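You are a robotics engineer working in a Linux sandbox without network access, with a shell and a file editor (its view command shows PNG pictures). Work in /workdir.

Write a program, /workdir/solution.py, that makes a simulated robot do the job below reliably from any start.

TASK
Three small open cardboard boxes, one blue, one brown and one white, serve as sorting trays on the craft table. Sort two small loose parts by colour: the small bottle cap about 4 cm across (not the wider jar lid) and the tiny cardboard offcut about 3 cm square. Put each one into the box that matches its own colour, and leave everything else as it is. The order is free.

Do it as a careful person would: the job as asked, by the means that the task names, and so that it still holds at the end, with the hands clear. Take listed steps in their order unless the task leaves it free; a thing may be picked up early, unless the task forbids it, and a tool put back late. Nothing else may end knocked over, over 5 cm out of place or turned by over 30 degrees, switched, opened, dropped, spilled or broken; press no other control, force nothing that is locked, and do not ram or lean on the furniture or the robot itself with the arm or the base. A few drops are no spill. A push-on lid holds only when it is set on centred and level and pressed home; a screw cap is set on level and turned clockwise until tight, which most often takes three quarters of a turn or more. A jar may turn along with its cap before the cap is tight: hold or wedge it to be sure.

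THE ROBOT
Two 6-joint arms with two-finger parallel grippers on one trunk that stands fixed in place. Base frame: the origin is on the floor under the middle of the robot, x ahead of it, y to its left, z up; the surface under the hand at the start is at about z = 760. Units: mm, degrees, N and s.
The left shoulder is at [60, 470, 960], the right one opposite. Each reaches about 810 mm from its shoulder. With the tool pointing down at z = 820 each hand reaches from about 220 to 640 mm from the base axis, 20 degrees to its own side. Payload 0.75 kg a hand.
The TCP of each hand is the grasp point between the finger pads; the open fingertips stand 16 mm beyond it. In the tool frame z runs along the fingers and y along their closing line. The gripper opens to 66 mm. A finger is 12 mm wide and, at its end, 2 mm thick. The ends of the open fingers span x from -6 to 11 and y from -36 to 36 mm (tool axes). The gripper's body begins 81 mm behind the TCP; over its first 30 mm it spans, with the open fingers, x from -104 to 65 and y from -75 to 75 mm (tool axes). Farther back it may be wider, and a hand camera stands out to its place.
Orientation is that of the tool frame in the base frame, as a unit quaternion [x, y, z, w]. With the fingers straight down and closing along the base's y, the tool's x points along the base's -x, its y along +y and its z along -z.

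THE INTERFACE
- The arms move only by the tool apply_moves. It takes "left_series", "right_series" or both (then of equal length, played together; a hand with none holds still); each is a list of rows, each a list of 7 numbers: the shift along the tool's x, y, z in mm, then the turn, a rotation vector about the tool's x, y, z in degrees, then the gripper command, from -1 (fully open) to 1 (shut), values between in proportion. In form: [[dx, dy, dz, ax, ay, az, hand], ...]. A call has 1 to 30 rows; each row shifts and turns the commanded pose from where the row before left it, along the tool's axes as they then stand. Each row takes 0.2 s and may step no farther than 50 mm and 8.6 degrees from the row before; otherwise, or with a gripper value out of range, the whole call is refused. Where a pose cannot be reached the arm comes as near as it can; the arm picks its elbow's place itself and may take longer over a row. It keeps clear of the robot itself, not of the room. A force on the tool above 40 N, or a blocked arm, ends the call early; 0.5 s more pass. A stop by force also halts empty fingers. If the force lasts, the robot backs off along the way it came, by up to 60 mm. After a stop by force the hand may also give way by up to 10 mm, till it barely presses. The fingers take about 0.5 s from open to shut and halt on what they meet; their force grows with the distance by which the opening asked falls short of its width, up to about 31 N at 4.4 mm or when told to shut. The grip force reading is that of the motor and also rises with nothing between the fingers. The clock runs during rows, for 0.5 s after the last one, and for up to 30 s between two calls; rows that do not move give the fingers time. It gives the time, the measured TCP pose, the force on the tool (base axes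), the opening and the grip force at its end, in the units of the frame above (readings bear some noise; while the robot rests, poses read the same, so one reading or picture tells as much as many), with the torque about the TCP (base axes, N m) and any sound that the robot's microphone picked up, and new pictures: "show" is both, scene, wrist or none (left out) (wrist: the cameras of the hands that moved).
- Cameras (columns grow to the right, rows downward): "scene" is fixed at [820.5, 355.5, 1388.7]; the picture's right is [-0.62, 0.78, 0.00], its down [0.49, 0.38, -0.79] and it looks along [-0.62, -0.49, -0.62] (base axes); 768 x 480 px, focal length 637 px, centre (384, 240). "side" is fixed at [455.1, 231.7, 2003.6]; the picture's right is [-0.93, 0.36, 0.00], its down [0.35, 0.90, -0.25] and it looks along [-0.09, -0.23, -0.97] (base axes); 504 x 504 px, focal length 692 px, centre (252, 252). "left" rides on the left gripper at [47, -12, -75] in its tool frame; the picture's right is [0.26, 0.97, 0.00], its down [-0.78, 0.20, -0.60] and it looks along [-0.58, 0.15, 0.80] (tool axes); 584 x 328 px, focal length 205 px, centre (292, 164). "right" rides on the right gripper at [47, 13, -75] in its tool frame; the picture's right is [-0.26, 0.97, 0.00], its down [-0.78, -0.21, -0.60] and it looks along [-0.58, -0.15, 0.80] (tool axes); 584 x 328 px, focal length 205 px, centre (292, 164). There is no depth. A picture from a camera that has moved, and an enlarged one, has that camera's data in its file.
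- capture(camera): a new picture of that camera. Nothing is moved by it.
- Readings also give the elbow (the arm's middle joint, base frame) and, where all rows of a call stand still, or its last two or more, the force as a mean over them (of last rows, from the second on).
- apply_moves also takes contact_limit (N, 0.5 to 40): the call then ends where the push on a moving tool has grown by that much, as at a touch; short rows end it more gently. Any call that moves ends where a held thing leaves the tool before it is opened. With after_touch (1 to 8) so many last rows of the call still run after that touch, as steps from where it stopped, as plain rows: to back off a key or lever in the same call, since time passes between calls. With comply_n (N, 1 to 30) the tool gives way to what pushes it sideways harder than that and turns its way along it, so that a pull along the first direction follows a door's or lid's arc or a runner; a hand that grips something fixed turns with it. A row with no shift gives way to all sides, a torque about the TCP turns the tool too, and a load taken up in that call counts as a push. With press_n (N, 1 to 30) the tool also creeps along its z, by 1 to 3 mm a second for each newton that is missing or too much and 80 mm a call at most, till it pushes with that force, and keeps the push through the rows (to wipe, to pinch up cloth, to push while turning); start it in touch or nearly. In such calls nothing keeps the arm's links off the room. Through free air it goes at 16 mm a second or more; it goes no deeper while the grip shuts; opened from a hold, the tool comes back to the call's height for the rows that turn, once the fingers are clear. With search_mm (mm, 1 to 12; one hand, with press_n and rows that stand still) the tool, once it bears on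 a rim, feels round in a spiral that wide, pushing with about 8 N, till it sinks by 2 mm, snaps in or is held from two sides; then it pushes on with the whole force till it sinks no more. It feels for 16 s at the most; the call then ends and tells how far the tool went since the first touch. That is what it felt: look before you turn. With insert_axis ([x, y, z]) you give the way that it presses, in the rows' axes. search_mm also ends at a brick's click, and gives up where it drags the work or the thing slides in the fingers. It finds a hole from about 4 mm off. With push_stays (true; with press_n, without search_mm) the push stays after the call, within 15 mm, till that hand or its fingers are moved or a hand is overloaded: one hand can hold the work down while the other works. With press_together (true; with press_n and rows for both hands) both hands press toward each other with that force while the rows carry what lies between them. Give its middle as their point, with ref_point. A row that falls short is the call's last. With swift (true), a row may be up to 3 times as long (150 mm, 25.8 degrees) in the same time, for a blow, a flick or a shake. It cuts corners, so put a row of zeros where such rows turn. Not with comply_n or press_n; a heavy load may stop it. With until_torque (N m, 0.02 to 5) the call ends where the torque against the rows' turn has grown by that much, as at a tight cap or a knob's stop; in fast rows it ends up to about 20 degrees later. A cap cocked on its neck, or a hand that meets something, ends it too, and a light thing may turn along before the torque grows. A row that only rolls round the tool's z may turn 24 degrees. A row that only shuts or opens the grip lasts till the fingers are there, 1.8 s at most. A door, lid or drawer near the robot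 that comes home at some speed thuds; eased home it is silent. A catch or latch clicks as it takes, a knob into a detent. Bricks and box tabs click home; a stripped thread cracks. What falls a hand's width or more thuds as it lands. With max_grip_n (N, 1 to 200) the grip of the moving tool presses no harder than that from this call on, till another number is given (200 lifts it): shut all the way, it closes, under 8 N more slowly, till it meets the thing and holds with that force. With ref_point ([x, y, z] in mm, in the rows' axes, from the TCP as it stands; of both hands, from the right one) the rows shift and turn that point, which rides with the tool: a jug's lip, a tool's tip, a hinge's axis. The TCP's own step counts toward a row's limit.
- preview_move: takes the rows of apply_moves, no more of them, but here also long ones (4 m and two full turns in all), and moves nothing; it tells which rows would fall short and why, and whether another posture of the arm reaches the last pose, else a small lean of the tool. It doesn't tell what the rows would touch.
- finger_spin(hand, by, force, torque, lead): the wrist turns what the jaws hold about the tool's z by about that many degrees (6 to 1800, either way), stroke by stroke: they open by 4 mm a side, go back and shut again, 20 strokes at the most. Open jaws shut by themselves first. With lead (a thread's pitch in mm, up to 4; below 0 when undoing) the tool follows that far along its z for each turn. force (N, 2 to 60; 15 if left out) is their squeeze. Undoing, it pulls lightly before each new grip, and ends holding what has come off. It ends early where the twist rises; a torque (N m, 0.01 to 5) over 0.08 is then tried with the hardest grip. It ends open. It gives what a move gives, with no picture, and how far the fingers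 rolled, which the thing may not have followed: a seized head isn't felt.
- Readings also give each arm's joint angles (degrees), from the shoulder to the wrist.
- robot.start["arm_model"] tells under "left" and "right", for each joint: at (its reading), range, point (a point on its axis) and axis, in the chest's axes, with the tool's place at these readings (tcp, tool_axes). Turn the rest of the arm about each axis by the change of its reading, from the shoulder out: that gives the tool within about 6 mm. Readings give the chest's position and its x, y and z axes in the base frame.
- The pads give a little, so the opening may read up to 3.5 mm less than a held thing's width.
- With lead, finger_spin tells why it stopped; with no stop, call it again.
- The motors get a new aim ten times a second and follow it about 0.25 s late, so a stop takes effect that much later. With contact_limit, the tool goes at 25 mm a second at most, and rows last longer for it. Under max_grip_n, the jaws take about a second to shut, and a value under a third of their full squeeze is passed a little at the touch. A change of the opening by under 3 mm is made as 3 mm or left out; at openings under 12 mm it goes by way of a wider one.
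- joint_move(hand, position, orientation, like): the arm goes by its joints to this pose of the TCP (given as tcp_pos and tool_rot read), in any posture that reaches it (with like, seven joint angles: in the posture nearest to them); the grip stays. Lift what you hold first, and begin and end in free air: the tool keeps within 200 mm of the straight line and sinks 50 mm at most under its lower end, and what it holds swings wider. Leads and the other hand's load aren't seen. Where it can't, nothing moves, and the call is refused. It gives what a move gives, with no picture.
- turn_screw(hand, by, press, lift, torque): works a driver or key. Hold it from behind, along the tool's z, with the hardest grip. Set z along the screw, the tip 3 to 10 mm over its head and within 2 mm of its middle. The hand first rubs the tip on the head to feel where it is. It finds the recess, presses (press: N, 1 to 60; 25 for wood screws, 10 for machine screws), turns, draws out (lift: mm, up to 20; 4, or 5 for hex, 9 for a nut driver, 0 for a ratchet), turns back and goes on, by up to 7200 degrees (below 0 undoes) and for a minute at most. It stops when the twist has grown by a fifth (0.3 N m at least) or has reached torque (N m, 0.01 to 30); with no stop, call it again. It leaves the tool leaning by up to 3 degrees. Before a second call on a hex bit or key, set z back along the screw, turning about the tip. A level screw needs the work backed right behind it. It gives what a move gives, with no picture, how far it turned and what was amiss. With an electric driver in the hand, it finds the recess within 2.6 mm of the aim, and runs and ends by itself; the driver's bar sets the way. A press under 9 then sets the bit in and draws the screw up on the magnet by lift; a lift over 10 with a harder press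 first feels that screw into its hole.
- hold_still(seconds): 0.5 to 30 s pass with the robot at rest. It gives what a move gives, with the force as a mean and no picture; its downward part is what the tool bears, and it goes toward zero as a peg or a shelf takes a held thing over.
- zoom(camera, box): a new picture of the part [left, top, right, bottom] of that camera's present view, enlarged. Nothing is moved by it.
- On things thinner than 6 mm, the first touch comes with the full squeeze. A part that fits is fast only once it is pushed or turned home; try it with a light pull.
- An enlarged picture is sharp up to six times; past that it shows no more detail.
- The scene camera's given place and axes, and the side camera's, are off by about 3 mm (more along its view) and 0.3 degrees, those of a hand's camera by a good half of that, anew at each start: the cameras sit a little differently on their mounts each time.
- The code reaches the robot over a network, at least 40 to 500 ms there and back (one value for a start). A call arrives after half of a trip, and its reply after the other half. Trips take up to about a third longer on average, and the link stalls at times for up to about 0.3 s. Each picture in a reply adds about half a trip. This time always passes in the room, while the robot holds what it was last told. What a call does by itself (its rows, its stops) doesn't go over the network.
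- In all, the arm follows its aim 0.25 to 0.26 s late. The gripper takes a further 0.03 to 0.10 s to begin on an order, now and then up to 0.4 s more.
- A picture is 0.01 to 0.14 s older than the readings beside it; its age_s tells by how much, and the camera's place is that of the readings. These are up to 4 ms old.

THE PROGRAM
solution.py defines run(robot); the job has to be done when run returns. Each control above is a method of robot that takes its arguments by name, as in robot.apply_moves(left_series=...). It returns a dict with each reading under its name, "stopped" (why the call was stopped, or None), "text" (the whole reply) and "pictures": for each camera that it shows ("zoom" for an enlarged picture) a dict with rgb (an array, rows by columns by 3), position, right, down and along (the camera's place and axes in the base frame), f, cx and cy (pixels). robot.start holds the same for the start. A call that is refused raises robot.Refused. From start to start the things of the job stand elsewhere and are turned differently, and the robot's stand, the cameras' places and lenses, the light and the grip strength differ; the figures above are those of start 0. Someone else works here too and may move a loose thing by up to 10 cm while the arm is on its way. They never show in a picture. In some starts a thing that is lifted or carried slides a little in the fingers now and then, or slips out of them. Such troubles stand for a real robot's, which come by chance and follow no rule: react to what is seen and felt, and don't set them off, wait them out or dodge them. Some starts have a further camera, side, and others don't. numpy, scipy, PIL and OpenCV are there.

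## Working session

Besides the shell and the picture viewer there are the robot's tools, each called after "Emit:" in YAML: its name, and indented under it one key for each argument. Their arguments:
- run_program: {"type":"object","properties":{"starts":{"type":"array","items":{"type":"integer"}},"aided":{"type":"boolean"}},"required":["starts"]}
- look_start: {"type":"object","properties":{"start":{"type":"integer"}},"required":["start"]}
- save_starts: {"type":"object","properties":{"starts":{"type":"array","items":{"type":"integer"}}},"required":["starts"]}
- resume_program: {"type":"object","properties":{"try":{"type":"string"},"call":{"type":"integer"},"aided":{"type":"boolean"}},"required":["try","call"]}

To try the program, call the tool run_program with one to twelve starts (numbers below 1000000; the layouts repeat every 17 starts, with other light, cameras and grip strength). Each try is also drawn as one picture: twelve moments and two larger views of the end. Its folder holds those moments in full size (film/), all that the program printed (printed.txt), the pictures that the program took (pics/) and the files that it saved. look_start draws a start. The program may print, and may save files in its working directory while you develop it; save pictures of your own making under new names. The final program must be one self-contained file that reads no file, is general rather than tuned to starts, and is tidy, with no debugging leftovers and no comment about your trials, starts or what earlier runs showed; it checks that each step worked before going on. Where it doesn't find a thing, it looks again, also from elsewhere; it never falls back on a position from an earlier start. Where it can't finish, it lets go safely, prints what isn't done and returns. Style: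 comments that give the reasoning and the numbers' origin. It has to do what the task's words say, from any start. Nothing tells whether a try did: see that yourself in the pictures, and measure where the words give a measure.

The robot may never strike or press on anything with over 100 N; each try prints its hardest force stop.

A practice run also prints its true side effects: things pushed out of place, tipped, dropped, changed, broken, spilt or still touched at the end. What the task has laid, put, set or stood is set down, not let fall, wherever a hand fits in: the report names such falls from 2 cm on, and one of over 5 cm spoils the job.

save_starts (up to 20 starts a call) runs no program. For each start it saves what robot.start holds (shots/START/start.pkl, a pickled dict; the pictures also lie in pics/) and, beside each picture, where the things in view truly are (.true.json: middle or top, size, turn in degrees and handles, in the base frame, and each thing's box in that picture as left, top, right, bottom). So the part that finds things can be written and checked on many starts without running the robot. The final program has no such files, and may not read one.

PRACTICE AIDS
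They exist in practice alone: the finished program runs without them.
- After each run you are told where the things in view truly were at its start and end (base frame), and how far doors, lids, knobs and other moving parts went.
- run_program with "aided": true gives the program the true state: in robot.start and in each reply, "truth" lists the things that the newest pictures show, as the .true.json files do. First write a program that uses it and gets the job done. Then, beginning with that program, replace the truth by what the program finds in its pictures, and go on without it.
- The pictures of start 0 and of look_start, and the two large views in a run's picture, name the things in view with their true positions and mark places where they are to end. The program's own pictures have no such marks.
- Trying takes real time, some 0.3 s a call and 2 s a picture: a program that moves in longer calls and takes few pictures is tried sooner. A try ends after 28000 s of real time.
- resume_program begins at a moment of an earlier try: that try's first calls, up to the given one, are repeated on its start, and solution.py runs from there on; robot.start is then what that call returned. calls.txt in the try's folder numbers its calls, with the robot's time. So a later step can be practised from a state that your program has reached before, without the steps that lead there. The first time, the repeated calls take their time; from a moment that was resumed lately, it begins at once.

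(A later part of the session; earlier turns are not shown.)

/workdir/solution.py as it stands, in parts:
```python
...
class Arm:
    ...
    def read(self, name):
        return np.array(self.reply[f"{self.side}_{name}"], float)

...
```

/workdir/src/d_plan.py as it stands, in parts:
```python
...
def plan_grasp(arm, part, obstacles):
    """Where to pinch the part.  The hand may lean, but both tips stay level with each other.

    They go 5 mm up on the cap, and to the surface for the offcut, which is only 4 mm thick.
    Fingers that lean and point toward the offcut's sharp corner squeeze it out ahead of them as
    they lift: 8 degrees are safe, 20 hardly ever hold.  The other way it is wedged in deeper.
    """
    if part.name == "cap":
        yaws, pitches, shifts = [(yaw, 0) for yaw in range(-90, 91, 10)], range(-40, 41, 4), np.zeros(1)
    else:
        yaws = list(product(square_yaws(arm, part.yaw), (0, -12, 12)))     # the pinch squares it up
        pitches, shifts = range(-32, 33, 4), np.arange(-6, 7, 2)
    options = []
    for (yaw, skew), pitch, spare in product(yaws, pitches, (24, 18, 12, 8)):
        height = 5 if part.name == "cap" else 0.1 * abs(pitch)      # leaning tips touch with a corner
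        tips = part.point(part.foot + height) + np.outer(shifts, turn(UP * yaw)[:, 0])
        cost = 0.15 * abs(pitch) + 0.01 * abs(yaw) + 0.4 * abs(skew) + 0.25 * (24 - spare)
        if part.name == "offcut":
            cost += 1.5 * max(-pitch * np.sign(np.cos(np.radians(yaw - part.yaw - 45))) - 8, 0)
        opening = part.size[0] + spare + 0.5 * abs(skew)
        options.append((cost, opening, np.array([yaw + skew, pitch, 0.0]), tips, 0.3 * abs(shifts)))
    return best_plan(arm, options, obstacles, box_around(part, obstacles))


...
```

```bash
cd /workdir && cat src/e_*.py
```

```text
# ---------------------------------------------------------------------------- the job

HAND_OVER_COST = 15     # passing a part by way of the table is worth this much in a plan
MOST_SETBACKS = 8       # for each part


class Job:
    def __init__(self, robot):
        self.robot = robot
        self.arms = [Arm(robot, side) for side in SHOULDER]
        self.boxes = {}         # by colour, where they were last seen
        self.parts = {name: Thing(name, colour, PART_SIZE[name]) for name, colour in PART_COLOUR.items()}
        self.sorted = set()     # names of the parts that have been seen in their boxes
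        self.setbacks = dict.fromkeys(self.parts, 0)
        self.mistaken = []      # places where the scene camera saw a part and a hand's saw none
        self.overview = None    # the scene camera's picture of the last survey
        self.current = None     # name of the part that is being worked on

    def obstacles(self, name):
        others = [part for part in self.parts.values() if part.name != name and part.score > SURE]
        return [*self.boxes.values(), *others]

    def other(self, arm):
        return self.arms[arm is self.arms[0]]

    def holder(self):
        return next((arm for arm in self.arms if arm.load is not None), None)

    # ------------------------------------------------------------------------ finding

    def scene(self):
        picture = self.robot.capture(camera="scene")["pictures"]["scene"]
        return View(picture, [cube for arm in self.arms for cube in arm.links()])

    def survey(self):
        """With both hands out of the way, map the boxes; gives the likeliest place of each part."""
        for arm in self.arms:
            arm.park()
        view = self.overview = self.scene()
        for colour in BOX_SIZE:
            box, old = find_box(view, colour, WORK_AREA), self.boxes.get(colour)
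            if box and not (old and old.agrees_with(box)):      # else the hands' refined place stays
                self.boxes[colour] = box
        guesses = {name: self.find(view, name, WORK_AREA) for name in self.parts}
        return {name: guess for name, guess in guesses.items() if guess.score > 0.1
                and all(np.linalg.norm(guess.xy - xy) > 10 for xy in self.mistaken)}

    def watch_boxes(self):
        """Check with the scene camera that nobody has moved a box; a moved one is forgotten.

        An arm in the way can only hide table, while a box that is moved by 3 cm bares about a
        quarter of its outline.
        """
        view = self.scene()
        for box in self.boxes.values():
            outline = np.zeros_like(view.free)
            view.paint(outline, box.corners(inset=3), 1)
            if np.sum(outline * (view.bare - self.overview.bare)) > 0.1 * outline.sum() > 100:
                del self.boxes[box.colour]
                raise Setback(f"the {box.colour} box has been moved")

    def look(self, arm):
        """Take a hand picture and correct the arm's pose and the map from the boxes in it.

        Gives the picture and the colours of the boxes that it shows, be they known or new.  The
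        search spans what the hand may be off by; a box half behind the fingers scores about 0.2.
        """
        view, pivot = arm.view(), arm.reading()[0] + arm.offset
        radius, turns = (25, np.arange(-6, 7, 2)) if arm.registered else (45, np.arange(-12, 13, 3))
        found = [search_box(view, box, around(box.xy, radius), box.yaw + turns, spread=1.1 * radius)
                 for box in self.boxes.values()]
        found = [box for box in found if box.score > 0.14]
        while found:
            fitted, rotation, shift, doubt = fit_boxes(view, found, self.boxes, pivot, arm.doubt)
            scores = [box.score for box in fitted]
            if min(scores) > BOX_FIT:
                arm.correct(rotation, shift, doubt)
                self.boxes.update({box.colour: box for box in fitted})
                view = view.moved(rotation, shift, pivot)
                break
            del found[np.argmin(scores)]
        for colour in BOX_SIZE.keys() - self.boxes.keys():
            if box := find_box(view, colour, around(pivot, 200)):
                self.boxes[colour] = box
                found.append(box)
        return view, {box.colour for box in found}

    def find(self, view, name, area, boxes=()):
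        """The best match for the part: on the table within the area, or in one of the boxes."""
        part = replace(self.parts[name], foot=TABLE_Z)
        matches = [search_table(view, part, view.clear_of(self.boxes.values()), area)]
        matches += [search_floor(view, part, box) for box in boxes]
        return max(matches, key=lambda match: match.score)

    def look_at(self, xy, arm=None):
        """Look at the place from high above, by default with the hand that reaches it best."""
        arm = arm or min(self.arms, key=lambda arm: plan_look(arm, xy).cost)
        self.other(arm).park()
        arm.travel(plan_look(arm, xy).required(f"look at {np.round(xy)}").pose)
        return self.look(arm)

    def look_for(self, name, xy):
        """The part, if it is to be seen within 15 cm of the place or in a box near by."""
        view, seen = self.look_at(xy)
        match = self.find(view, name, around(xy, 150), [self.boxes[colour] for colour in seen])
        return match if match.score > SURE else None

    def spots(self, last=None):
        """Places to look at, likely ones first: where the thing last was, behind and in the boxes,
        then the whole table, beginning where the scene camera has seen the least of it."""
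        view = self.overview
        spots = [box.xy + 80 * unit(box.xy - view.position[:2]) for box in self.boxes.values()]
        spots += [box.xy for box in self.boxes.values()]
        if last is not None:
            spots = sorted([last, *spots], key=lambda xy: np.linalg.norm(xy - last))
        spots += sorted(np.array(list(product(range(300, 601, 100), range(-240, 241, 160))), float),
                        key=lambda xy: view.sample(view.bare, view.plan(around(xy, 80), TABLE_Z, 8)[1]).sum())
        return [xy for xy in spots if self.in_reach(xy)]

    def in_reach(self, xy):
        return any(plan_look(arm, xy).pose for arm in self.arms)

    def locate_boxes(self, colour):
        """Complete the map with the box of this colour, and with the others, which are obstacles."""
        for xy in self.spots():
            if len(self.boxes) == len(BOX_SIZE):
                return
            self.look_at(xy)        # each look adds the boxes that it shows
        if colour not in self.boxes:
            self.setbacks[self.current] += 3        # a third search of the whole table is futile
            raise Setback(f"the {colour} box is nowhere to be seen")

    def locate_part(self, name, guess):
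        """Search till two pictures from different standpoints agree on where the part is.

        A look-alike above the table, such as a drawer's front, seems to lie elsewhere from each
        standpoint; this keeps the hands from going down there.
        """
        last = self.parts[name].xy
        spots = self.spots(last)
        if guess and self.in_reach(guess.xy):
            spots.insert(0 if last is None else 2, guess.xy)
        for xy in spots:
            part = self.look_for(name, xy)
            if part and not part.is_near(guess):
                second = self.look_for(name, xy + 60 * unit(part.xy - xy))
                part = second if part.is_near(second) else None
            if part:
                if guess and not part.is_near(guess):
                    self.mistaken.append(guess.xy)
                self.parts[name] = part
                return
        self.setbacks[name] += 3
        raise Setback(f"the {name} is nowhere to be seen")

    def sight(self, arm, name):
        """Find the part anew in the hand's picture; someone may have moved it by 10 cm."""
        view, old = self.look(arm)[0], self.parts[name]
        box = box_around(old, self.boxes.values())
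        part = self.find(view, name, around(old.xy, 130), [box] if box else [])
        if part.score < SURE:
            raise Setback(f"the {name} is not where it was seen")
        self.parts[name] = part
        return part

    def is_home(self, name):
        part = self.parts[name]
        return part.foot > TABLE_Z and self.boxes[part.colour].outside(part.xy) < 0

    # ------------------------------------------------------------------------ handling

    def grasp_plan(self, arm, name):
        return plan_grasp(arm, self.parts[name], self.obstacles(name))

    def release_plan(self, arm, name, load):
        return plan_release(arm, load, self.boxes[PART_COLOUR[name]], list(self.boxes.values()))

    def choose_arm(self, name):
        """The arm that does best at both ends, or else can pass the part on to the other."""
        part = self.parts[name]
        upright = load_of(part, Pose(part.point(part.foot + 2), np.array([part.yaw, 0, 0])), part.size[0])
        release = {arm: self.release_plan(arm, name, upright).cost for arm in self.arms}
        return min(self.arms, key=lambda arm: self.grasp_plan(arm, name).cost
                   + min(release[arm], release[self.other(arm)] + HAND_OVER_COST))

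    def prepare(self, arm):
        """Before a hand goes low, the other one makes way and a picture of a box registers it."""
        self.other(arm).park()
        if not arm.registered:
            nearest = min(self.boxes.values(), key=lambda box: plan_look(arm, box.xy).cost)
            self.look_at(nearest.xy, arm)

    def pick(self, name):
        """Come down on the part in stages, with a look at each; pinch and lift it.  Gives the arm."""
        arm = self.choose_arm(name)
        self.prepare(arm)
        plan = self.grasp_plan(arm, name).required(f"grasp the {name}")
        for _ in range(4):
            arm.travel(plan.pose.raised_to(CRUISE_Z))
            part = self.sight(arm, name)
            plan = self.grasp_plan(arm, name).required(f"grasp the {name}")
            if arm.is_over(plan.pose):
                break
        else:
            raise Setback(f"the hand does not line up with the {name}")
        arm.open_to(plan.opening)
        goal = plan.pose
        for height in (65, 25):         # about level with the rims, then just over the cap
            arm.settle(goal.raised_to(part.foot + height), step=12)
            self.watch_boxes()
            again = self.sight(arm, name)
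            if np.linalg.norm(again.xy - part.xy) > 8:
                raise Setback(f"the {name} has been moved")
            goal, part = Pose(goal.tip + [*(again.xy - part.xy), 0], goal.angles), again
        touched = arm.lower(goal, beyond=0 if name == "cap" else 12)
        height = arm.pose.tip[2] - goal.tip[2]
        if height > 10:                 # more than the readings' error in height
            raise Setback(f"the fingers met something beside the {name}")
        if touched and name == "offcut":        # the touch tells where the surface is
            part = replace(part, foot=part.foot + height)
        arm.shut()
        if not arm.is_holding():
            arm.open_to(plan.opening)
            raise Setback(f"the fingers missed the {name}")
        arm.load = load_of(part, arm.pose, arm.read("width"))
        arm.rise()
        self.check_grip(arm, name)
        return arm

    def check_grip(self, arm, name):
        if not arm.is_holding():
            raise Setback(f"the {name} has slipped out")

    def set_down(self, arm, name, goal):
        """Lower the part until it stands, let go of it and back out."""
        touched = arm.lower(goal, beyond=10)
        self.check_grip(arm, name)
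        if not touched or arm.pose.tip[2] > goal.tip[2] + 15:       # in the air, or on a rim
            raise Setback(f"the {name} did not come down where it should")
        load, opening = arm.load, arm.read("width") + RELEASE_SPARE
        self.parts[name] = replace(self.parts[name], xy=arm.pose.place(load).mean(axis=0)[:2], score=0.0)
        arm.open_to(opening)
        if arm.read("width") < opening - 3.5:       # they would lift the box along
            arm.shut()
            arm.load = load
            raise Setback("the fingers are wedged between the walls")
        arm.rise()
        arm.open_to(FULL_OPENING)

    def lay_aside(self, arm, name):
        """Put the part down on a free patch of table between the arms, where both can grasp it."""
        def plans(xy):
            part = replace(self.parts[name], xy=np.array(xy, float), yaw=0.0, foot=TABLE_Z)
            return [plan_grasp(each, part, self.obstacles(name)) for each in (arm, self.other(arm))]

        options = map(plans, product((340, 380, 420), range(-120, 121, 40)))
        plan, _ = min(options, key=lambda pair: pair[0].cost + pair[1].cost)
        goal = plan.required(f"lay the {name} aside").pose
        arm.travel(goal.raised_to(CRUISE_Z))
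        hang = goal.tip[2] - goal.place(arm.load)[:, 2].min()
        self.set_down(arm, name, goal.raised_to(TABLE_Z + max(hang, 0)))

    def deliver(self, arm, name):
        """Line up over the box, once high and once just above its rim; set the part in and check."""
        colour, low = PART_COLOUR[name], False
        self.prepare(arm)
        plan = self.release_plan(arm, name, arm.load)
        for _ in range(8):
            excess = plan.cost - HAND_OVER_COST     # would the other hand do much better?
            if excess > 0 and excess > self.release_plan(self.other(arm), name, arm.load).cost:
                return self.lay_aside(arm, name)
            goal = plan.required(f"reach into the {colour} box").pose
            if low:
                arm.settle(goal.raised_to(goal.tip[2] + BOX_SIZE[colour][2] + 10), step=8)
            else:
                arm.travel(goal.raised_to(CRUISE_Z))
            self.check_grip(arm, name)
            self.watch_boxes()
            if colour not in self.look(arm)[1]:
                del self.boxes[colour]
                raise Setback(f"the {colour} box is not under the hand")
            plan = self.release_plan(arm, name, arm.load)
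            lined_up = plan.pose is not None and arm.is_over(plan.pose)
            if lined_up and low:
                break
            low = lined_up
        else:
            raise Setback(f"the hand does not line up with the {colour} box")
        arm.settle(plan.pose.raised_to(arm.pose.tip[2] - 4), tolerance=2)
        self.set_down(arm, name, plan.pose)
        view, seen = self.look(arm)
        found = search_floor(view, self.parts[name], self.boxes[colour])
        if colour in seen and found.score > SURE:
            self.parts[name] = found
            self.sorted.add(name)

    # ------------------------------------------------------------------------ the course of it

    def step(self):
        """Work on the part in hand, or else on one that is still to do; tell whether there was one."""
        guesses, arm = self.survey(), self.holder()
        if arm:
            if self.setbacks[self.current] < MOST_SETBACKS:
                self.locate_boxes(PART_COLOUR[self.current])
                self.deliver(arm, self.current)
            else:
                self.lay_aside(arm, self.current)
            return True
        for name, guess in guesses.items():
            if guess.score > SURE and name in self.sorted:      # is it on the table after all?
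                self.sorted.remove(name)
            elif guess.score > SURE:
                self.parts[name] = guess
        pending = [name for name in self.parts
                   if name not in self.sorted and self.setbacks[name] < MOST_SETBACKS]
        if not pending:
            return False
        # After every three setbacks the other part gets its turn.
        name = self.current = min(pending, key=lambda name: self.setbacks[name] // 3)
        self.locate_boxes(PART_COLOUR[name])
        self.locate_part(name, guesses.get(name))
        if self.is_home(name):
            self.sorted.add(name)
        else:
            self.deliver(self.pick(name), name)
        return True

    def recover(self):
        """After a setback: get the hands clear, and note it if the part is no longer held."""
        if self.current:
            self.setbacks[self.current] += 1
        for arm in self.arms:
            if arm.pose.tip[2] < CRUISE_Z + 12:
                arm.distrust()
            arm.rise()
            if arm.load is not None and not arm.is_holding():
                self.parts[self.current] = replace(self.parts[self.current], xy=arm.pose.tip[:2], score=0.0)
                arm.load = None
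            if arm.load is None and arm.grip > -1:
                arm.open_to(FULL_OPENING)

    def finish(self):
        """Set down whatever is still held, and take both hands away."""
        for arm in self.arms:
            if arm.load is not None:
                arm.lower(arm.pose.raised_to(TABLE_Z))
                arm.open_to(arm.read("width") + RELEASE_SPARE)
            arm.park()


def run(robot):
    """Take steps until both parts are sorted or given up, then say how things stand."""
    job = Job(robot)

    def attempt(action):
        try:
            return action()
        except (Setback, robot.Refused) as setback:
            print(f"Setback: {setback}")
            return None

    for _ in range(4 * MOST_SETBACKS):
        worked = attempt(job.step)
        if worked is None:
            attempt(job.recover)
        elif not worked:
            break
    attempt(job.finish)
    for name, colour in PART_COLOUR.items():
        print(f"The {name} is in the {colour} box." if name in job.sorted
              else f"Not done: the {name} has not been seen in the {colour} box.")
```

```bash
cd /workdir && python3 - <<'EOF'
p='src/d_plan.py'
s=open(p).read()
old='''    Fingers that lean and point toward the offcut's sharp corner squeeze it out ahead of them as
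    they lift: 8 degrees are safe, 20 hardly ever hold.  The other way it is wedged in deeper.
'''
new='''    The offcut's edges spread toward its sharp corner, so the pinch pushes it that way.  Leaning
    fingers that point at that corner squeeze it out past their tips, so that lean is costly
    beyond 8 degrees, about what the pads' friction holds.  The other way it is wedged in deeper.
'''
assert old in s
open(p,'w').write(s.replace(old,new))
EOF
./build.sh && awk 'length>110 {print FILENAME": "FNR}' solution.py; grep -n -i -E "open\(|pickle|truth|debug|imwrite|np\.save|print\(|trial|start [0-9]|earlier run" solution.py; python3 -m pyflakes solution.py 2>&1 | head; cp -r src src_v6; cp solution.py dev/final_b.py; md5sum solution.py; tail -5 solution.py
```

```text
1247 solution.py
1235:            print(f"Setback: {setback}")
1246:        print(f"The {name} is in the {colour} box." if name in job.sorted
python3.13: No module named pyflakes
ae1805cad62f4086e5fbcffd80b80573  solution.py
            break
    attempt(job.finish)
    for name, colour in PART_COLOUR.items():
        print(f"The {name} is in the {colour} box." if name in job.sorted
              else f"Not done: the {name} has not been seen in the {colour} box.")
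```

Emit:
run_program:
  starts: [6001,6002,6003,6004,6005,6006,6007,6008,6009]

```text
start 6001: the program ran to its end; ended at 240 s after 107 calls; force stops 0; side effects: none; picture: runs/026_start6001/film.png
truly, at the start (base frame, mm): lid middle [370.0, -150.0, 768.0], turned -90.0 degrees; blue cardboard box middle [543.0, -20.0, 785.0], turned -86.0 degrees; cardboard offcut middle [401.0, 4.0, 762.0], turned 73.0 degrees; brown cardboard box middle [496.0, 107.0, 785.0], turned -105.0 degrees; white cardboard box middle [470.0, -300.0, 795.0], turned -90.0 degrees; lid middle [585.0, 335.0, 767.0], turned -90.0 degrees; blue cardboard drawer middle [657.0, -426.0, 852.0], slid to 0.0 (shut 0.0, open 82.0); smooth cardboard piece middle [654.0, -59.0, 762.0], turned 179.0 degrees; ribbed cardboard piece middle [662.0, -33.0, 766.0], turned -165.0 degrees; white cardboard drawer middle [657.0, -426.0, 787.0], slid to 0.0 (shut 0.0, open 82.0)
truly, at the end (base frame, mm): lid middle [556.0, -5.0, 772.0], turned 96.0 degrees; blue cardboard box middle [540.0, -22.0, 785.0], turned -88.0 degrees; cardboard offcut middle [495.0, 106.0, 766.0], turned 75.0 degrees; brown cardboard box middle [496.0, 108.0, 785.0], turned -105.0 degrees; white cardboard box middle [470.0, -300.0, 795.0], turned -90.0 degrees; lid middle [585.0, 335.0, 767.0], turned -90.0 degrees; blue cardboard drawer middle [657.0, -426.0, 852.0], slid to 0.0 (shut 0.0, open 82.0); yellow cardboard drawer middle [657.0, -515.0, 852.0], slid to 0.0 (shut 0.0, open 82.0)
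truly, parts that move: blue cardboard drawer slides from 0 (shut) to 82 (open) mm: 0 at the start, 0 to 0 on the way, 0 at the end; white cardboard drawer slides from 0 (shut) to 82 (open) mm: 0 at the start, 0 to 0 on the way, 0 at the end; yellow cardboard drawer slides from 0 (shut) to 82 (open) mm: 0 at the start, 0 to 0 on the way, 0 at the end
The offcut is in the brown box.
The cap is in the blue box.

start 6002: the program ran to its end; ended at 207 s after 107 calls; force stops 0; side effects: none; picture: runs/026_start6002/film.png
truly, at the start (base frame, mm): lid middle [320.0, -100.0, 768.0], turned -90.0 degrees; blue cardboard box middle [537.0, -152.0, 785.0], turned 103.0 degrees; cardboard offcut middle [424.0, -25.0, 762.0], turned -99.0 degrees; brown cardboard box middle [433.0, 166.0, 785.0], turned -88.0 degrees; white cardboard box middle [420.0, -250.0, 795.0], turned -90.0 degrees; ribbed cardboard piece middle [612.0, 17.0, 766.0], turned -165.0 degrees; smooth cardboard piece middle [604.0, -9.0, 762.0], turned 179.0 degrees; blue cardboard drawer middle [607.0, -376.0, 852.0], slid to 0.0 (shut 0.0, open 82.0); lid middle [535.0, 385.0, 767.0], turned -90.0 degrees; white cardboard drawer middle [607.0, -376.0, 787.0], slid to 0.0 (shut 0.0, open 82.0); taped cardboard square middle [684.0, 244.0, 762.0], turned -167.0 degrees
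truly, at the end (base frame, mm): lid middle [537.0, -152.0, 772.0], turned -66.0 degrees; blue cardboard box middle [538.0, -152.0, 785.0], turned 103.0 degrees; cardboard offcut middle [447.0, 163.0, 766.0], turned -177.0 degrees; brown cardboard box middle [436.0, 163.0, 785.0], turned -88.0 degrees; white cardboard box middle [420.0, -250.0, 795.0], turned -90.0 degrees; blue cardboard drawer middle [607.0, -376.0, 852.0], slid to 0.0 (shut 0.0, open 82.0); lid middle [535.0, 385.0, 767.0], turned -90.0 degrees; narrow card strip middle [477.0, 524.0, 761.0], turned -94.0 degrees; yellow cardboard drawer middle [607.0, -465.0, 852.0], slid to 0.0 (shut 0.0, open 82.0); narrow card strip middle [505.0, 530.0, 761.0], turned -87.0 degrees; cardboard drawer organiser middle [615.0, -465.0, 829.0], turned -90.0 degrees; white cardboard drawer middle [607.0, -376.0, 787.0], slid to 0.0 (shut 0.0, open 82.0); red cardboard drawer middle [607.0, -555.0, 852.0], slid to 0.0 (shut 0.0, open 82.0); green cardboard drawer middle [607.0, -465.0, 787.0], slid to 0.0 (shut 0.0, open 82.0); glue jar middle [640.0, 385.0, 794.0], turned -90.0 degrees
truly, parts that move: blue cardboard drawer slides from 0 (shut) to 82 (open) mm: 0 at the start, 0 to 0 on the way, 0 at the end; white cardboard drawer slides from 0 (shut) to 82 (open) mm: 0 at the start, 0 to 0 on the way, 0 at the end; yellow cardboard drawer slides from 0 (shut) to 82 (open) mm: 0 at the start, 0 to 0 on the way, 0 at the end; red cardboard drawer slides from 0 (shut) to 82 (open) mm: 0 at the start, 0 to 0 on the way, 0 at the end; green cardboard drawer slides from 0 (shut) to 82 (open) mm: 0 at the start, 0 to 0 on the way, 0 at the end
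The offcut is in the brown box.
The cap is in the blue box.

start 6003: the program ran to its end; ended at 171 s after 100 calls; force stops 0; side effects: none; picture: runs/026_start6003/film.png
truly, at the start (base frame, mm): lid middle [320.0, -50.0, 768.0], turned -90.0 degrees; blue cardboard box middle [481.0, -50.0, 785.0], turned -69.0 degrees; cardboard offcut middle [295.0, 64.0, 762.0], turned 133.0 degrees; brown cardboard box middle [470.0, 157.0, 785.0], turned 157.0 degrees; white cardboard box middle [420.0, -200.0, 795.0], turned -90.0 degrees; ribbed cardboard piece middle [612.0, 67.0, 766.0], turned -165.0 degrees; smooth cardboard piece middle [604.0, 41.0, 762.0], turned 179.0 degrees; blue cardboard drawer middle [607.0, -326.0, 852.0], slid to 0.0 (shut 0.0, open 82.0); taped cardboard square middle [684.0, 294.0, 762.0], turned -167.0 degrees; glue jar middle [640.0, 435.0, 794.0], turned -90.0 degrees; white cardboard drawer middle [607.0, -326.0, 787.0], slid to 0.0 (shut 0.0, open 82.0); double cardboard panel middle [746.0, 188.0, 763.0], turned -171.0 degrees; yellow cardboard drawer middle [607.0, -415.0, 852.0], slid to 0.0 (shut 0.0, open 82.0)
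truly, at the end (base frame, mm): lid middle [481.0, -50.0, 772.0], turned -68.0 degrees; blue cardboard box middle [481.0, -50.0, 785.0], turned -69.0 degrees; cardboard offcut middle [470.0, 156.0, 766.0], turned 157.0 degrees; brown cardboard box middle [475.0, 154.0, 785.0], turned 157.0 degrees; white cardboard box middle [420.0, -200.0, 795.0], turned -90.0 degrees; blue cardboard drawer middle [607.0, -326.0, 852.0], slid to 0.0 (shut 0.0, open 82.0); yellow cardboard drawer middle [607.0, -415.0, 852.0], slid to 0.0 (shut 0.0, open 82.0); lid middle [535.0, 435.0, 767.0], turned -90.0 degrees; red cardboard drawer middle [607.0, -505.0, 852.0], slid to 0.0 (shut 0.0, open 82.0); cardboard drawer organiser middle [615.0, -415.0, 829.0], turned -90.0 degrees; narrow card strip middle [477.0, 574.0, 761.0], turned -94.0 degrees; white cardboard drawer middle [607.0, -326.0, 787.0], slid to 0.0 (shut 0.0, open 82.0); green cardboard drawer middle [607.0, -415.0, 787.0], slid to 0.0 (shut 0.0, open 82.0); narrow card strip middle [505.0, 580.0, 761.0], turned -87.0 degrees; brown cardboard drawer middle [607.0, -505.0, 787.0], slid to 0.0 (shut 0.0, open 82.0)
truly, parts that move: blue cardboard drawer slides from 0 (shut) to 82 (open) mm: 0 at the start, 0 to 0 on the way, 0 at the end; white cardboard drawer slides from 0 (shut) to 82 (open) mm: 0 at the start, 0 to 0 on the way, 0 at the end; yellow cardboard drawer slides from 0 (shut) to 82 (open) mm: 0 at the start, 0 to 0 on the way, 0 at the end; red cardboard drawer slides from 0 (shut) to 82 (open) mm: 0 at the start, 0 to 0 on the way, 0 at the end; green cardboard drawer slides from 0 (shut) to 82 (open) mm: 0 at the start, 0 to 0 on the way, 0 at the end; brown cardboard drawer slides from 0 (shut) to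 82 (open) mm: 0 at the start, 0 to 0 on the way, 0 at the end
The offcut is in the brown box.
The cap is in the blue box.

start 6004: the program ran to its end; ended at 208 s after 103 calls; force stops 0; side effects: none; picture: runs/026_start6004/film.png
truly, at the start (base frame, mm): lid middle [320.0, -100.0, 768.0], turned -90.0 degrees; blue cardboard box middle [457.0, -98.0, 785.0], turned -67.0 degrees; cardboard offcut middle [344.0, 115.0, 762.0], turned 32.0 degrees; brown cardboard box middle [425.0, 101.0, 785.0], turned -103.0 degrees; white cardboard box middle [420.0, -250.0, 795.0], turned -90.0 degrees; ribbed cardboard piece middle [612.0, 17.0, 766.0], turned -165.0 degrees; smooth cardboard piece middle [604.0, -9.0, 762.0], turned 179.0 degrees; blue cardboard drawer middle [607.0, -376.0, 852.0], slid to 0.0 (shut 0.0, open 82.0)
truly, at the end (base frame, mm): lid middle [461.0, -96.0, 772.0], turned -56.0 degrees; blue cardboard box middle [458.0, -97.0, 785.0], turned -66.0 degrees; cardboard offcut middle [429.0, 104.0, 766.0], turned -11.0 degrees; brown cardboard box middle [427.0, 101.0, 785.0], turned -103.0 degrees; white cardboard box middle [420.0, -250.0, 795.0], turned -90.0 degrees; blue cardboard drawer middle [607.0, -376.0, 852.0], slid to 0.0 (shut 0.0, open 82.0); lid middle [535.0, 385.0, 767.0], turned -90.0 degrees; yellow cardboard drawer middle [607.0, -465.0, 852.0], slid to 0.0 (shut 0.0, open 82.0); cardboard drawer organiser middle [615.0, -465.0, 829.0], turned -90.0 degrees; white cardboard drawer middle [607.0, -376.0, 787.0], slid to 0.0 (shut 0.0, open 82.0); red cardboard drawer middle [607.0, -555.0, 852.0], slid to 0.0 (shut 0.0, open 82.0); green cardboard drawer middle [607.0, -465.0, 787.0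], slid to 0.0 (shut 0.0, open 82.0); gummed tape strip middle [565.0, 535.0, 761.0], its own corners [[543.0, 581.0, 763.0], [539.0, 491.0, 763.0], [587.0, 489.0, 763.0], [591.0, 579.0, 763.0]], 100% lying open; glue jar middle [640.0, 385.0, 794.0], turned -90.0 degrees
truly, parts that move: blue cardboard drawer slides from 0 (shut) to 82 (open) mm: 0 at the start, 0 to 0 on the way, 0 at the end; yellow cardboard drawer slides from 0 (shut) to 82 (open) mm: 0 at the start, 0 to 0 on the way, 0 at the end; white cardboard drawer slides from 0 (shut) to 82 (open) mm: 0 at the start, 0 to 0 on the way, 0 at the end; red cardboard drawer slides from 0 (shut) to 82 (open) mm: 0 at the start, 0 to 0 on the way, 0 at the end; green cardboard drawer slides from 0 (shut) to 82 (open) mm: 0 at the start, 0 to 0 on the way, 0 at the end
The offcut is in the brown box.
The cap is in the blue box.

start 6005: the program ran to its end; ended at 195 s after 100 calls; force stops 0; side effects: none; picture: runs/026_start6005/film.png
truly, at the start (base frame, mm): lid middle [370.0, -150.0, 768.0], turned -90.0 degrees; blue cardboard box middle [478.0, -104.0, 785.0], turned -61.0 degrees; cardboard offcut middle [286.0, 120.0, 762.0], turned -58.0 degrees; brown cardboard box middle [458.0, 73.0, 785.0], turned 111.0 degrees; white cardboard box middle [470.0, -300.0, 795.0], turned -90.0 degrees; lid middle [585.0, 335.0, 767.0], turned -90.0 degrees; ribbed cardboard piece middle [662.0, -33.0, 766.0], turned -165.0 degrees; smooth cardboard piece middle [654.0, -59.0, 762.0], turned 179.0 degrees
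truly, at the end (base frame, mm): lid middle [478.0, -100.0, 772.0], turned -61.0 degrees; blue cardboard box middle [480.0, -102.0, 785.0], turned -61.0 degrees; cardboard offcut middle [461.0, 73.0, 766.0], turned -66.0 degrees; brown cardboard box middle [456.0, 77.0, 785.0], turned 111.0 degrees; white cardboard box middle [470.0, -300.0, 795.0], turned -90.0 degrees; narrow card strip middle [527.0, 474.0, 761.0], turned -94.0 degrees; narrow card strip middle [555.0, 480.0, 761.0], turned -87.0 degrees; lid middle [585.0, 335.0, 767.0], turned -90.0 degrees; blue cardboard drawer middle [657.0, -426.0, 852.0], slid to 0.0 (shut 0.0, open 82.0); yellow cardboard drawer middle [657.0, -515.0, 852.0], slid to 0.0 (shut 0.0, open 82.0)
truly, parts that move: yellow cardboard drawer slides from 0 (shut) to 82 (open) mm: 0 at the start, 0 to 0 on the way, 0 at the end; white cardboard drawer slides from 0 (shut) to 82 (open) mm: 0 at the start, 0 to 0 on the way, 0 at the end; blue cardboard drawer slides from 0 (shut) to 82 (open) mm: 0 at the start, 0 to 0 on the way, 0 at the end
The offcut is in the brown box.
The cap is in the blue box.

start 6006: the program ran to its end; ended at 239 s after 111 calls; force stops 0; side effects: none; picture: runs/026_start6006/film.png
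truly, at the start (base frame, mm): lid middle [320.0, 0.0, 768.0], turned -90.0 degrees; blue cardboard box middle [417.0, -9.0, 785.0], turned 48.0 degrees; cardboard offcut middle [249.0, 109.0, 762.0], turned 45.0 degrees; brown cardboard box middle [417.0, 159.0, 785.0], turned 94.0 degrees; white cardboard box middle [420.0, -150.0, 795.0], turned -90.0 degrees; blue cardboard drawer middle [607.0, -275.0, 852.0], slid to 0.0 (shut 0.0, open 82.0); ribbed cardboard piece middle [612.0, 117.0, 766.0], turned -165.0 degrees; smooth cardboard piece middle [604.0, 91.0, 762.0], turned 179.0 degrees; white cardboard drawer middle [607.0, -275.0, 787.0], slid to 0.0 (shut 0.0, open 82.0); lid middle [535.0, 485.0, 767.0], turned -90.0 degrees; yellow cardboard drawer middle [607.0, -365.0, 852.0], slid to 0.0 (shut 0.0, open 82.0); taped cardboard square middle [684.0, 345.0, 762.0], turned -167.0 degrees; cardboard drawer organiser middle [615.0, -365.0, 829.0], turned -90.0 degrees
truly, at the end (base frame, mm): lid middle [428.0, -7.0, 772.0], turned -132.0 degrees; blue cardboard box middle [419.0, -7.0, 785.0], turned 48.0 degrees; cardboard offcut middle [417.0, 156.0, 766.0], turned 7.0 degrees; brown cardboard box middle [418.0, 155.0, 785.0], turned 94.0 degrees; yellow cardboard drawer middle [607.0, -365.0, 852.0], slid to 0.0 (shut 0.0, open 82.0); white cardboard box middle [420.0, -150.0, 795.0], turned -90.0 degrees; red cardboard drawer middle [607.0, -455.0, 852.0], slid to 0.0 (shut 0.0, open 82.0); blue cardboard drawer middle [607.0, -275.0, 852.0], slid to 0.0 (shut 0.0, open 82.0); cardboard drawer organiser middle [615.0, -365.0, 829.0], turned -90.0 degrees; lid middle [535.0, 485.0, 767.0], turned -90.0 degrees; green cardboard drawer middle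 [607.0, -365.0, 787.0], slid to 0.0 (shut 0.0, open 82.0); eraser middle [495.0, -585.0, 766.0], turned -80.0 degrees; brown cardboard drawer middle [607.0, -455.0, 787.0], slid to 0.0 (shut 0.0, open 82.0); white cardboard drawer middle [607.0, -275.0, 787.0], slid to 0.0 (shut 0.0, open 82.0); narrow card strip middle [477.0, 624.0, 761.0], turned -94.0 degrees
truly, parts that move: blue cardboard drawer slides from 0 (shut) to 82 (open) mm: 0 at the start, 0 to 0 on the way, 0 at the end; white cardboard drawer slides from 0 (shut) to 82 (open) mm: 0 at the start, 0 to 0 on the way, 0 at the end; yellow cardboard drawer slides from 0 (shut) to 82 (open) mm: 0 at the start, 0 to 0 on the way, 0 at the end; red cardboard drawer slides from 0 (shut) to 82 (open) mm: 0 at the start, 0 to 0 on the way, 0 at the end; green cardboard drawer slides from 0 (shut) to 82 (open) mm: 0 at the start, 0 to 0 on the way, 0 at the end; brown cardboard drawer slides from 0 (shut) to 82 (open) mm: 0 at the start, 0 to 0 on the way, 0 at the end
The offcut is in the brown box.
The cap is in the blue box.

start 6007: the program ran to its end; ended at 210 s after 125 calls; force stops 0; side effects: none; picture: runs/026_start6007/film.png
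truly, at the start (base frame, mm): lid middle [370.0, -150.0, 768.0], turned -90.0 degrees; blue cardboard box middle [409.0, -37.0, 785.0], turned -45.0 degrees; cardboard offcut middle [344.0, 90.0, 762.0], turned -95.0 degrees; brown cardboard box middle [452.0, 147.0, 785.0], turned 168.0 degrees; lid middle [585.0, 335.0, 767.0], turned -90.0 degrees; white cardboard box middle [470.0, -300.0, 795.0], turned -90.0 degrees; narrow card strip middle [527.0, 474.0, 761.0], turned -94.0 degrees; glue jar middle [690.0, 335.0, 794.0], turned -90.0 degrees; narrow card strip middle [555.0, 480.0, 761.0], turned -87.0 degrees; taped cardboard square middle [734.0, 194.0, 762.0], turned -167.0 degrees; ribbed cardboard piece middle [662.0, -33.0, 766.0], turned -165.0 degrees
truly, at the end (base frame, mm): lid middle [408.0, -34.0, 772.0], turned -46.0 degrees; blue cardboard box middle [410.0, -36.0, 785.0], turned -45.0 degrees; cardboard offcut middle [455.0, 146.0, 766.0], turned -8.0 degrees; brown cardboard box middle [458.0, 144.0, 785.0], turned 168.0 degrees; white cardboard box middle [470.0, -300.0, 795.0], turned -90.0 degrees; narrow card strip middle [527.0, 474.0, 761.0], turned -94.0 degrees; lid middle [585.0, 335.0, 767.0], turned -90.0 degrees; narrow card strip middle [555.0, 480.0, 761.0], turned -87.0 degrees; blue cardboard drawer middle [657.0, -426.0, 852.0], slid to 0.0 (shut 0.0, open 82.0); yellow cardboard drawer middle [657.0, -515.0, 852.0], slid to 0.0 (shut 0.0, open 82.0)
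truly, parts that move: yellow cardboard drawer slides from 0 (shut) to 82 (open) mm: 0 at the start, 0 to 0 on the way, 0 at the end; blue cardboard drawer slides from 0 (shut) to 82 (open) mm: 0 at the start, 0 to 0 on the way, 0 at the end; white cardboard drawer slides from 0 (shut) to 82 (open) mm: 0 at the start, 0 to 0 on the way, 0 at the end; green cardboard drawer slides from 0 (shut) to 82 (open) mm: 0 at the start, 0 to 0 on the way, 0 at the end; red cardboard drawer slides from 0 (shut) to 82 (open) mm: 0 at the start, 0 to 0 on the way, 0 at the end; brown cardboard drawer slides from 0 (shut) to 82 (open) mm: 0 at the start, 0 to 0 on the way, 0 at the end
The offcut is in the brown box.
The cap is in the blue box.

start 6008: the program ran to its end; ended at 184 s after 104 calls; force stops 0; side effects: none; picture: runs/026_start6008/film.png
truly, at the start (base frame, mm): lid middle [370.0, -50.0, 768.0], turned -90.0 degrees; blue cardboard box middle [468.0, -56.0, 785.0], turned -128.0 degrees; cardboard offcut middle [341.0, 123.0, 762.0], turned 177.0 degrees; brown cardboard box middle [482.0, 103.0, 785.0], turned 147.0 degrees; white cardboard box middle [470.0, -200.0, 795.0], turned -90.0 degrees; blue cardboard drawer middle [657.0, -326.0, 852.0], slid to 0.0 (shut 0.0, open 82.0); smooth cardboard piece middle [654.0, 41.0, 762.0], turned 179.0 degrees
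truly, at the end (base frame, mm): lid middle [475.0, -51.0, 772.0], turned -140.0 degrees; blue cardboard box middle [467.0, -56.0, 785.0], turned -128.0 degrees; cardboard offcut middle [488.0, 102.0, 766.0], turned -121.0 degrees; brown cardboard box middle [479.0, 105.0, 785.0], turned 147.0 degrees; white cardboard box middle [470.0, -200.0, 795.0], turned -90.0 degrees; lid middle [585.0, 435.0, 767.0], turned -90.0 degrees; blue cardboard drawer middle [657.0, -326.0, 852.0], slid to 0.0 (shut 0.0, open 82.0); yellow cardboard drawer middle [657.0, -415.0, 852.0], slid to 0.0 (shut 0.0, open 82.0); narrow card strip middle [527.0, 574.0, 761.0], turned -94.0 degrees; red cardboard drawer middle [657.0, -505.0, 852.0], slid to 0.0 (shut 0.0, open 82.0); cardboard drawer organiser middle [665.0, -415.0, 829.0], turned -90.0 degrees; narrow card strip middle [555.0, 580.0, 761.0], turned -87.0 degrees
truly, parts that move: blue cardboard drawer slides from 0 (shut) to 82 (open) mm: 0 at the start, 0 to 0 on the way, 0 at the end; yellow cardboard drawer slides from 0 (shut) to 82 (open) mm: 0 at the start, 0 to 0 on the way, 0 at the end; red cardboard drawer slides from 0 (shut) to 82 (open) mm: 0 at the start, 0 to 0 on the way, 0 at the end; white cardboard drawer slides from 0 (shut) to 82 (open) mm: 0 at the start, 0 to 0 on the way, 0 at the end; green cardboard drawer slides from 0 (shut) to 82 (open) mm: 0 at the start, 0 to 0 on the way, 0 at the end
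The offcut is in the brown box.
The cap is in the blue box.

start 6009: the program ran to its end; ended at 219 s after 115 calls; force stops 0; side effects: none; picture: runs/026_start6009/film.png
truly, at the start (base frame, mm): lid middle [420.0, -100.0, 768.0], turned -90.0 degrees; blue cardboard box middle [520.0, -84.0, 785.0], turned -77.0 degrees; cardboard offcut middle [325.0, 166.0, 762.0], turned 80.0 degrees; brown cardboard box middle [552.0, 54.0, 785.0], turned -149.0 degrees; white cardboard box middle [520.0, -250.0, 795.0], turned -90.0 degrees; lid middle [635.0, 385.0, 767.0], turned -90.0 degrees
truly, at the end (base frame, mm): lid middle [526.0, -81.0, 772.0], turned -76.0 degrees; blue cardboard box middle [523.0, -82.0, 785.0], turned -77.0 degrees; cardboard offcut middle [558.0, 51.0, 766.0], turned 34.0 degrees; brown cardboard box middle [547.0, 55.0, 785.0], turned -149.0 degrees; white cardboard box middle [520.0, -250.0, 795.0], turned -90.0 degrees; narrow card strip middle [577.0, 524.0, 761.0], turned -94.0 degrees; lid middle [635.0, 385.0, 767.0], turned -90.0 degrees
truly, parts that move: blue cardboard drawer slides from 0 (shut) to 82 (open) mm: 0 at the start, 0 to 0 on the way, 0 at the end; white cardboard drawer slides from 0 (shut) to 82 (open) mm: 0 at the start, 0 to 0 on the way, 0 at the end; yellow cardboard drawer slides from 0 (shut) to 82 (open) mm: 0 at the start, 0 to 0 on the way, 0 at the end; green cardboard drawer slides from 0 (shut) to 82 (open) mm: 0 at the start, 0 to 0 on the way, 0 at the end
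The offcut is in the brown box.
The cap is in the blue box.
```

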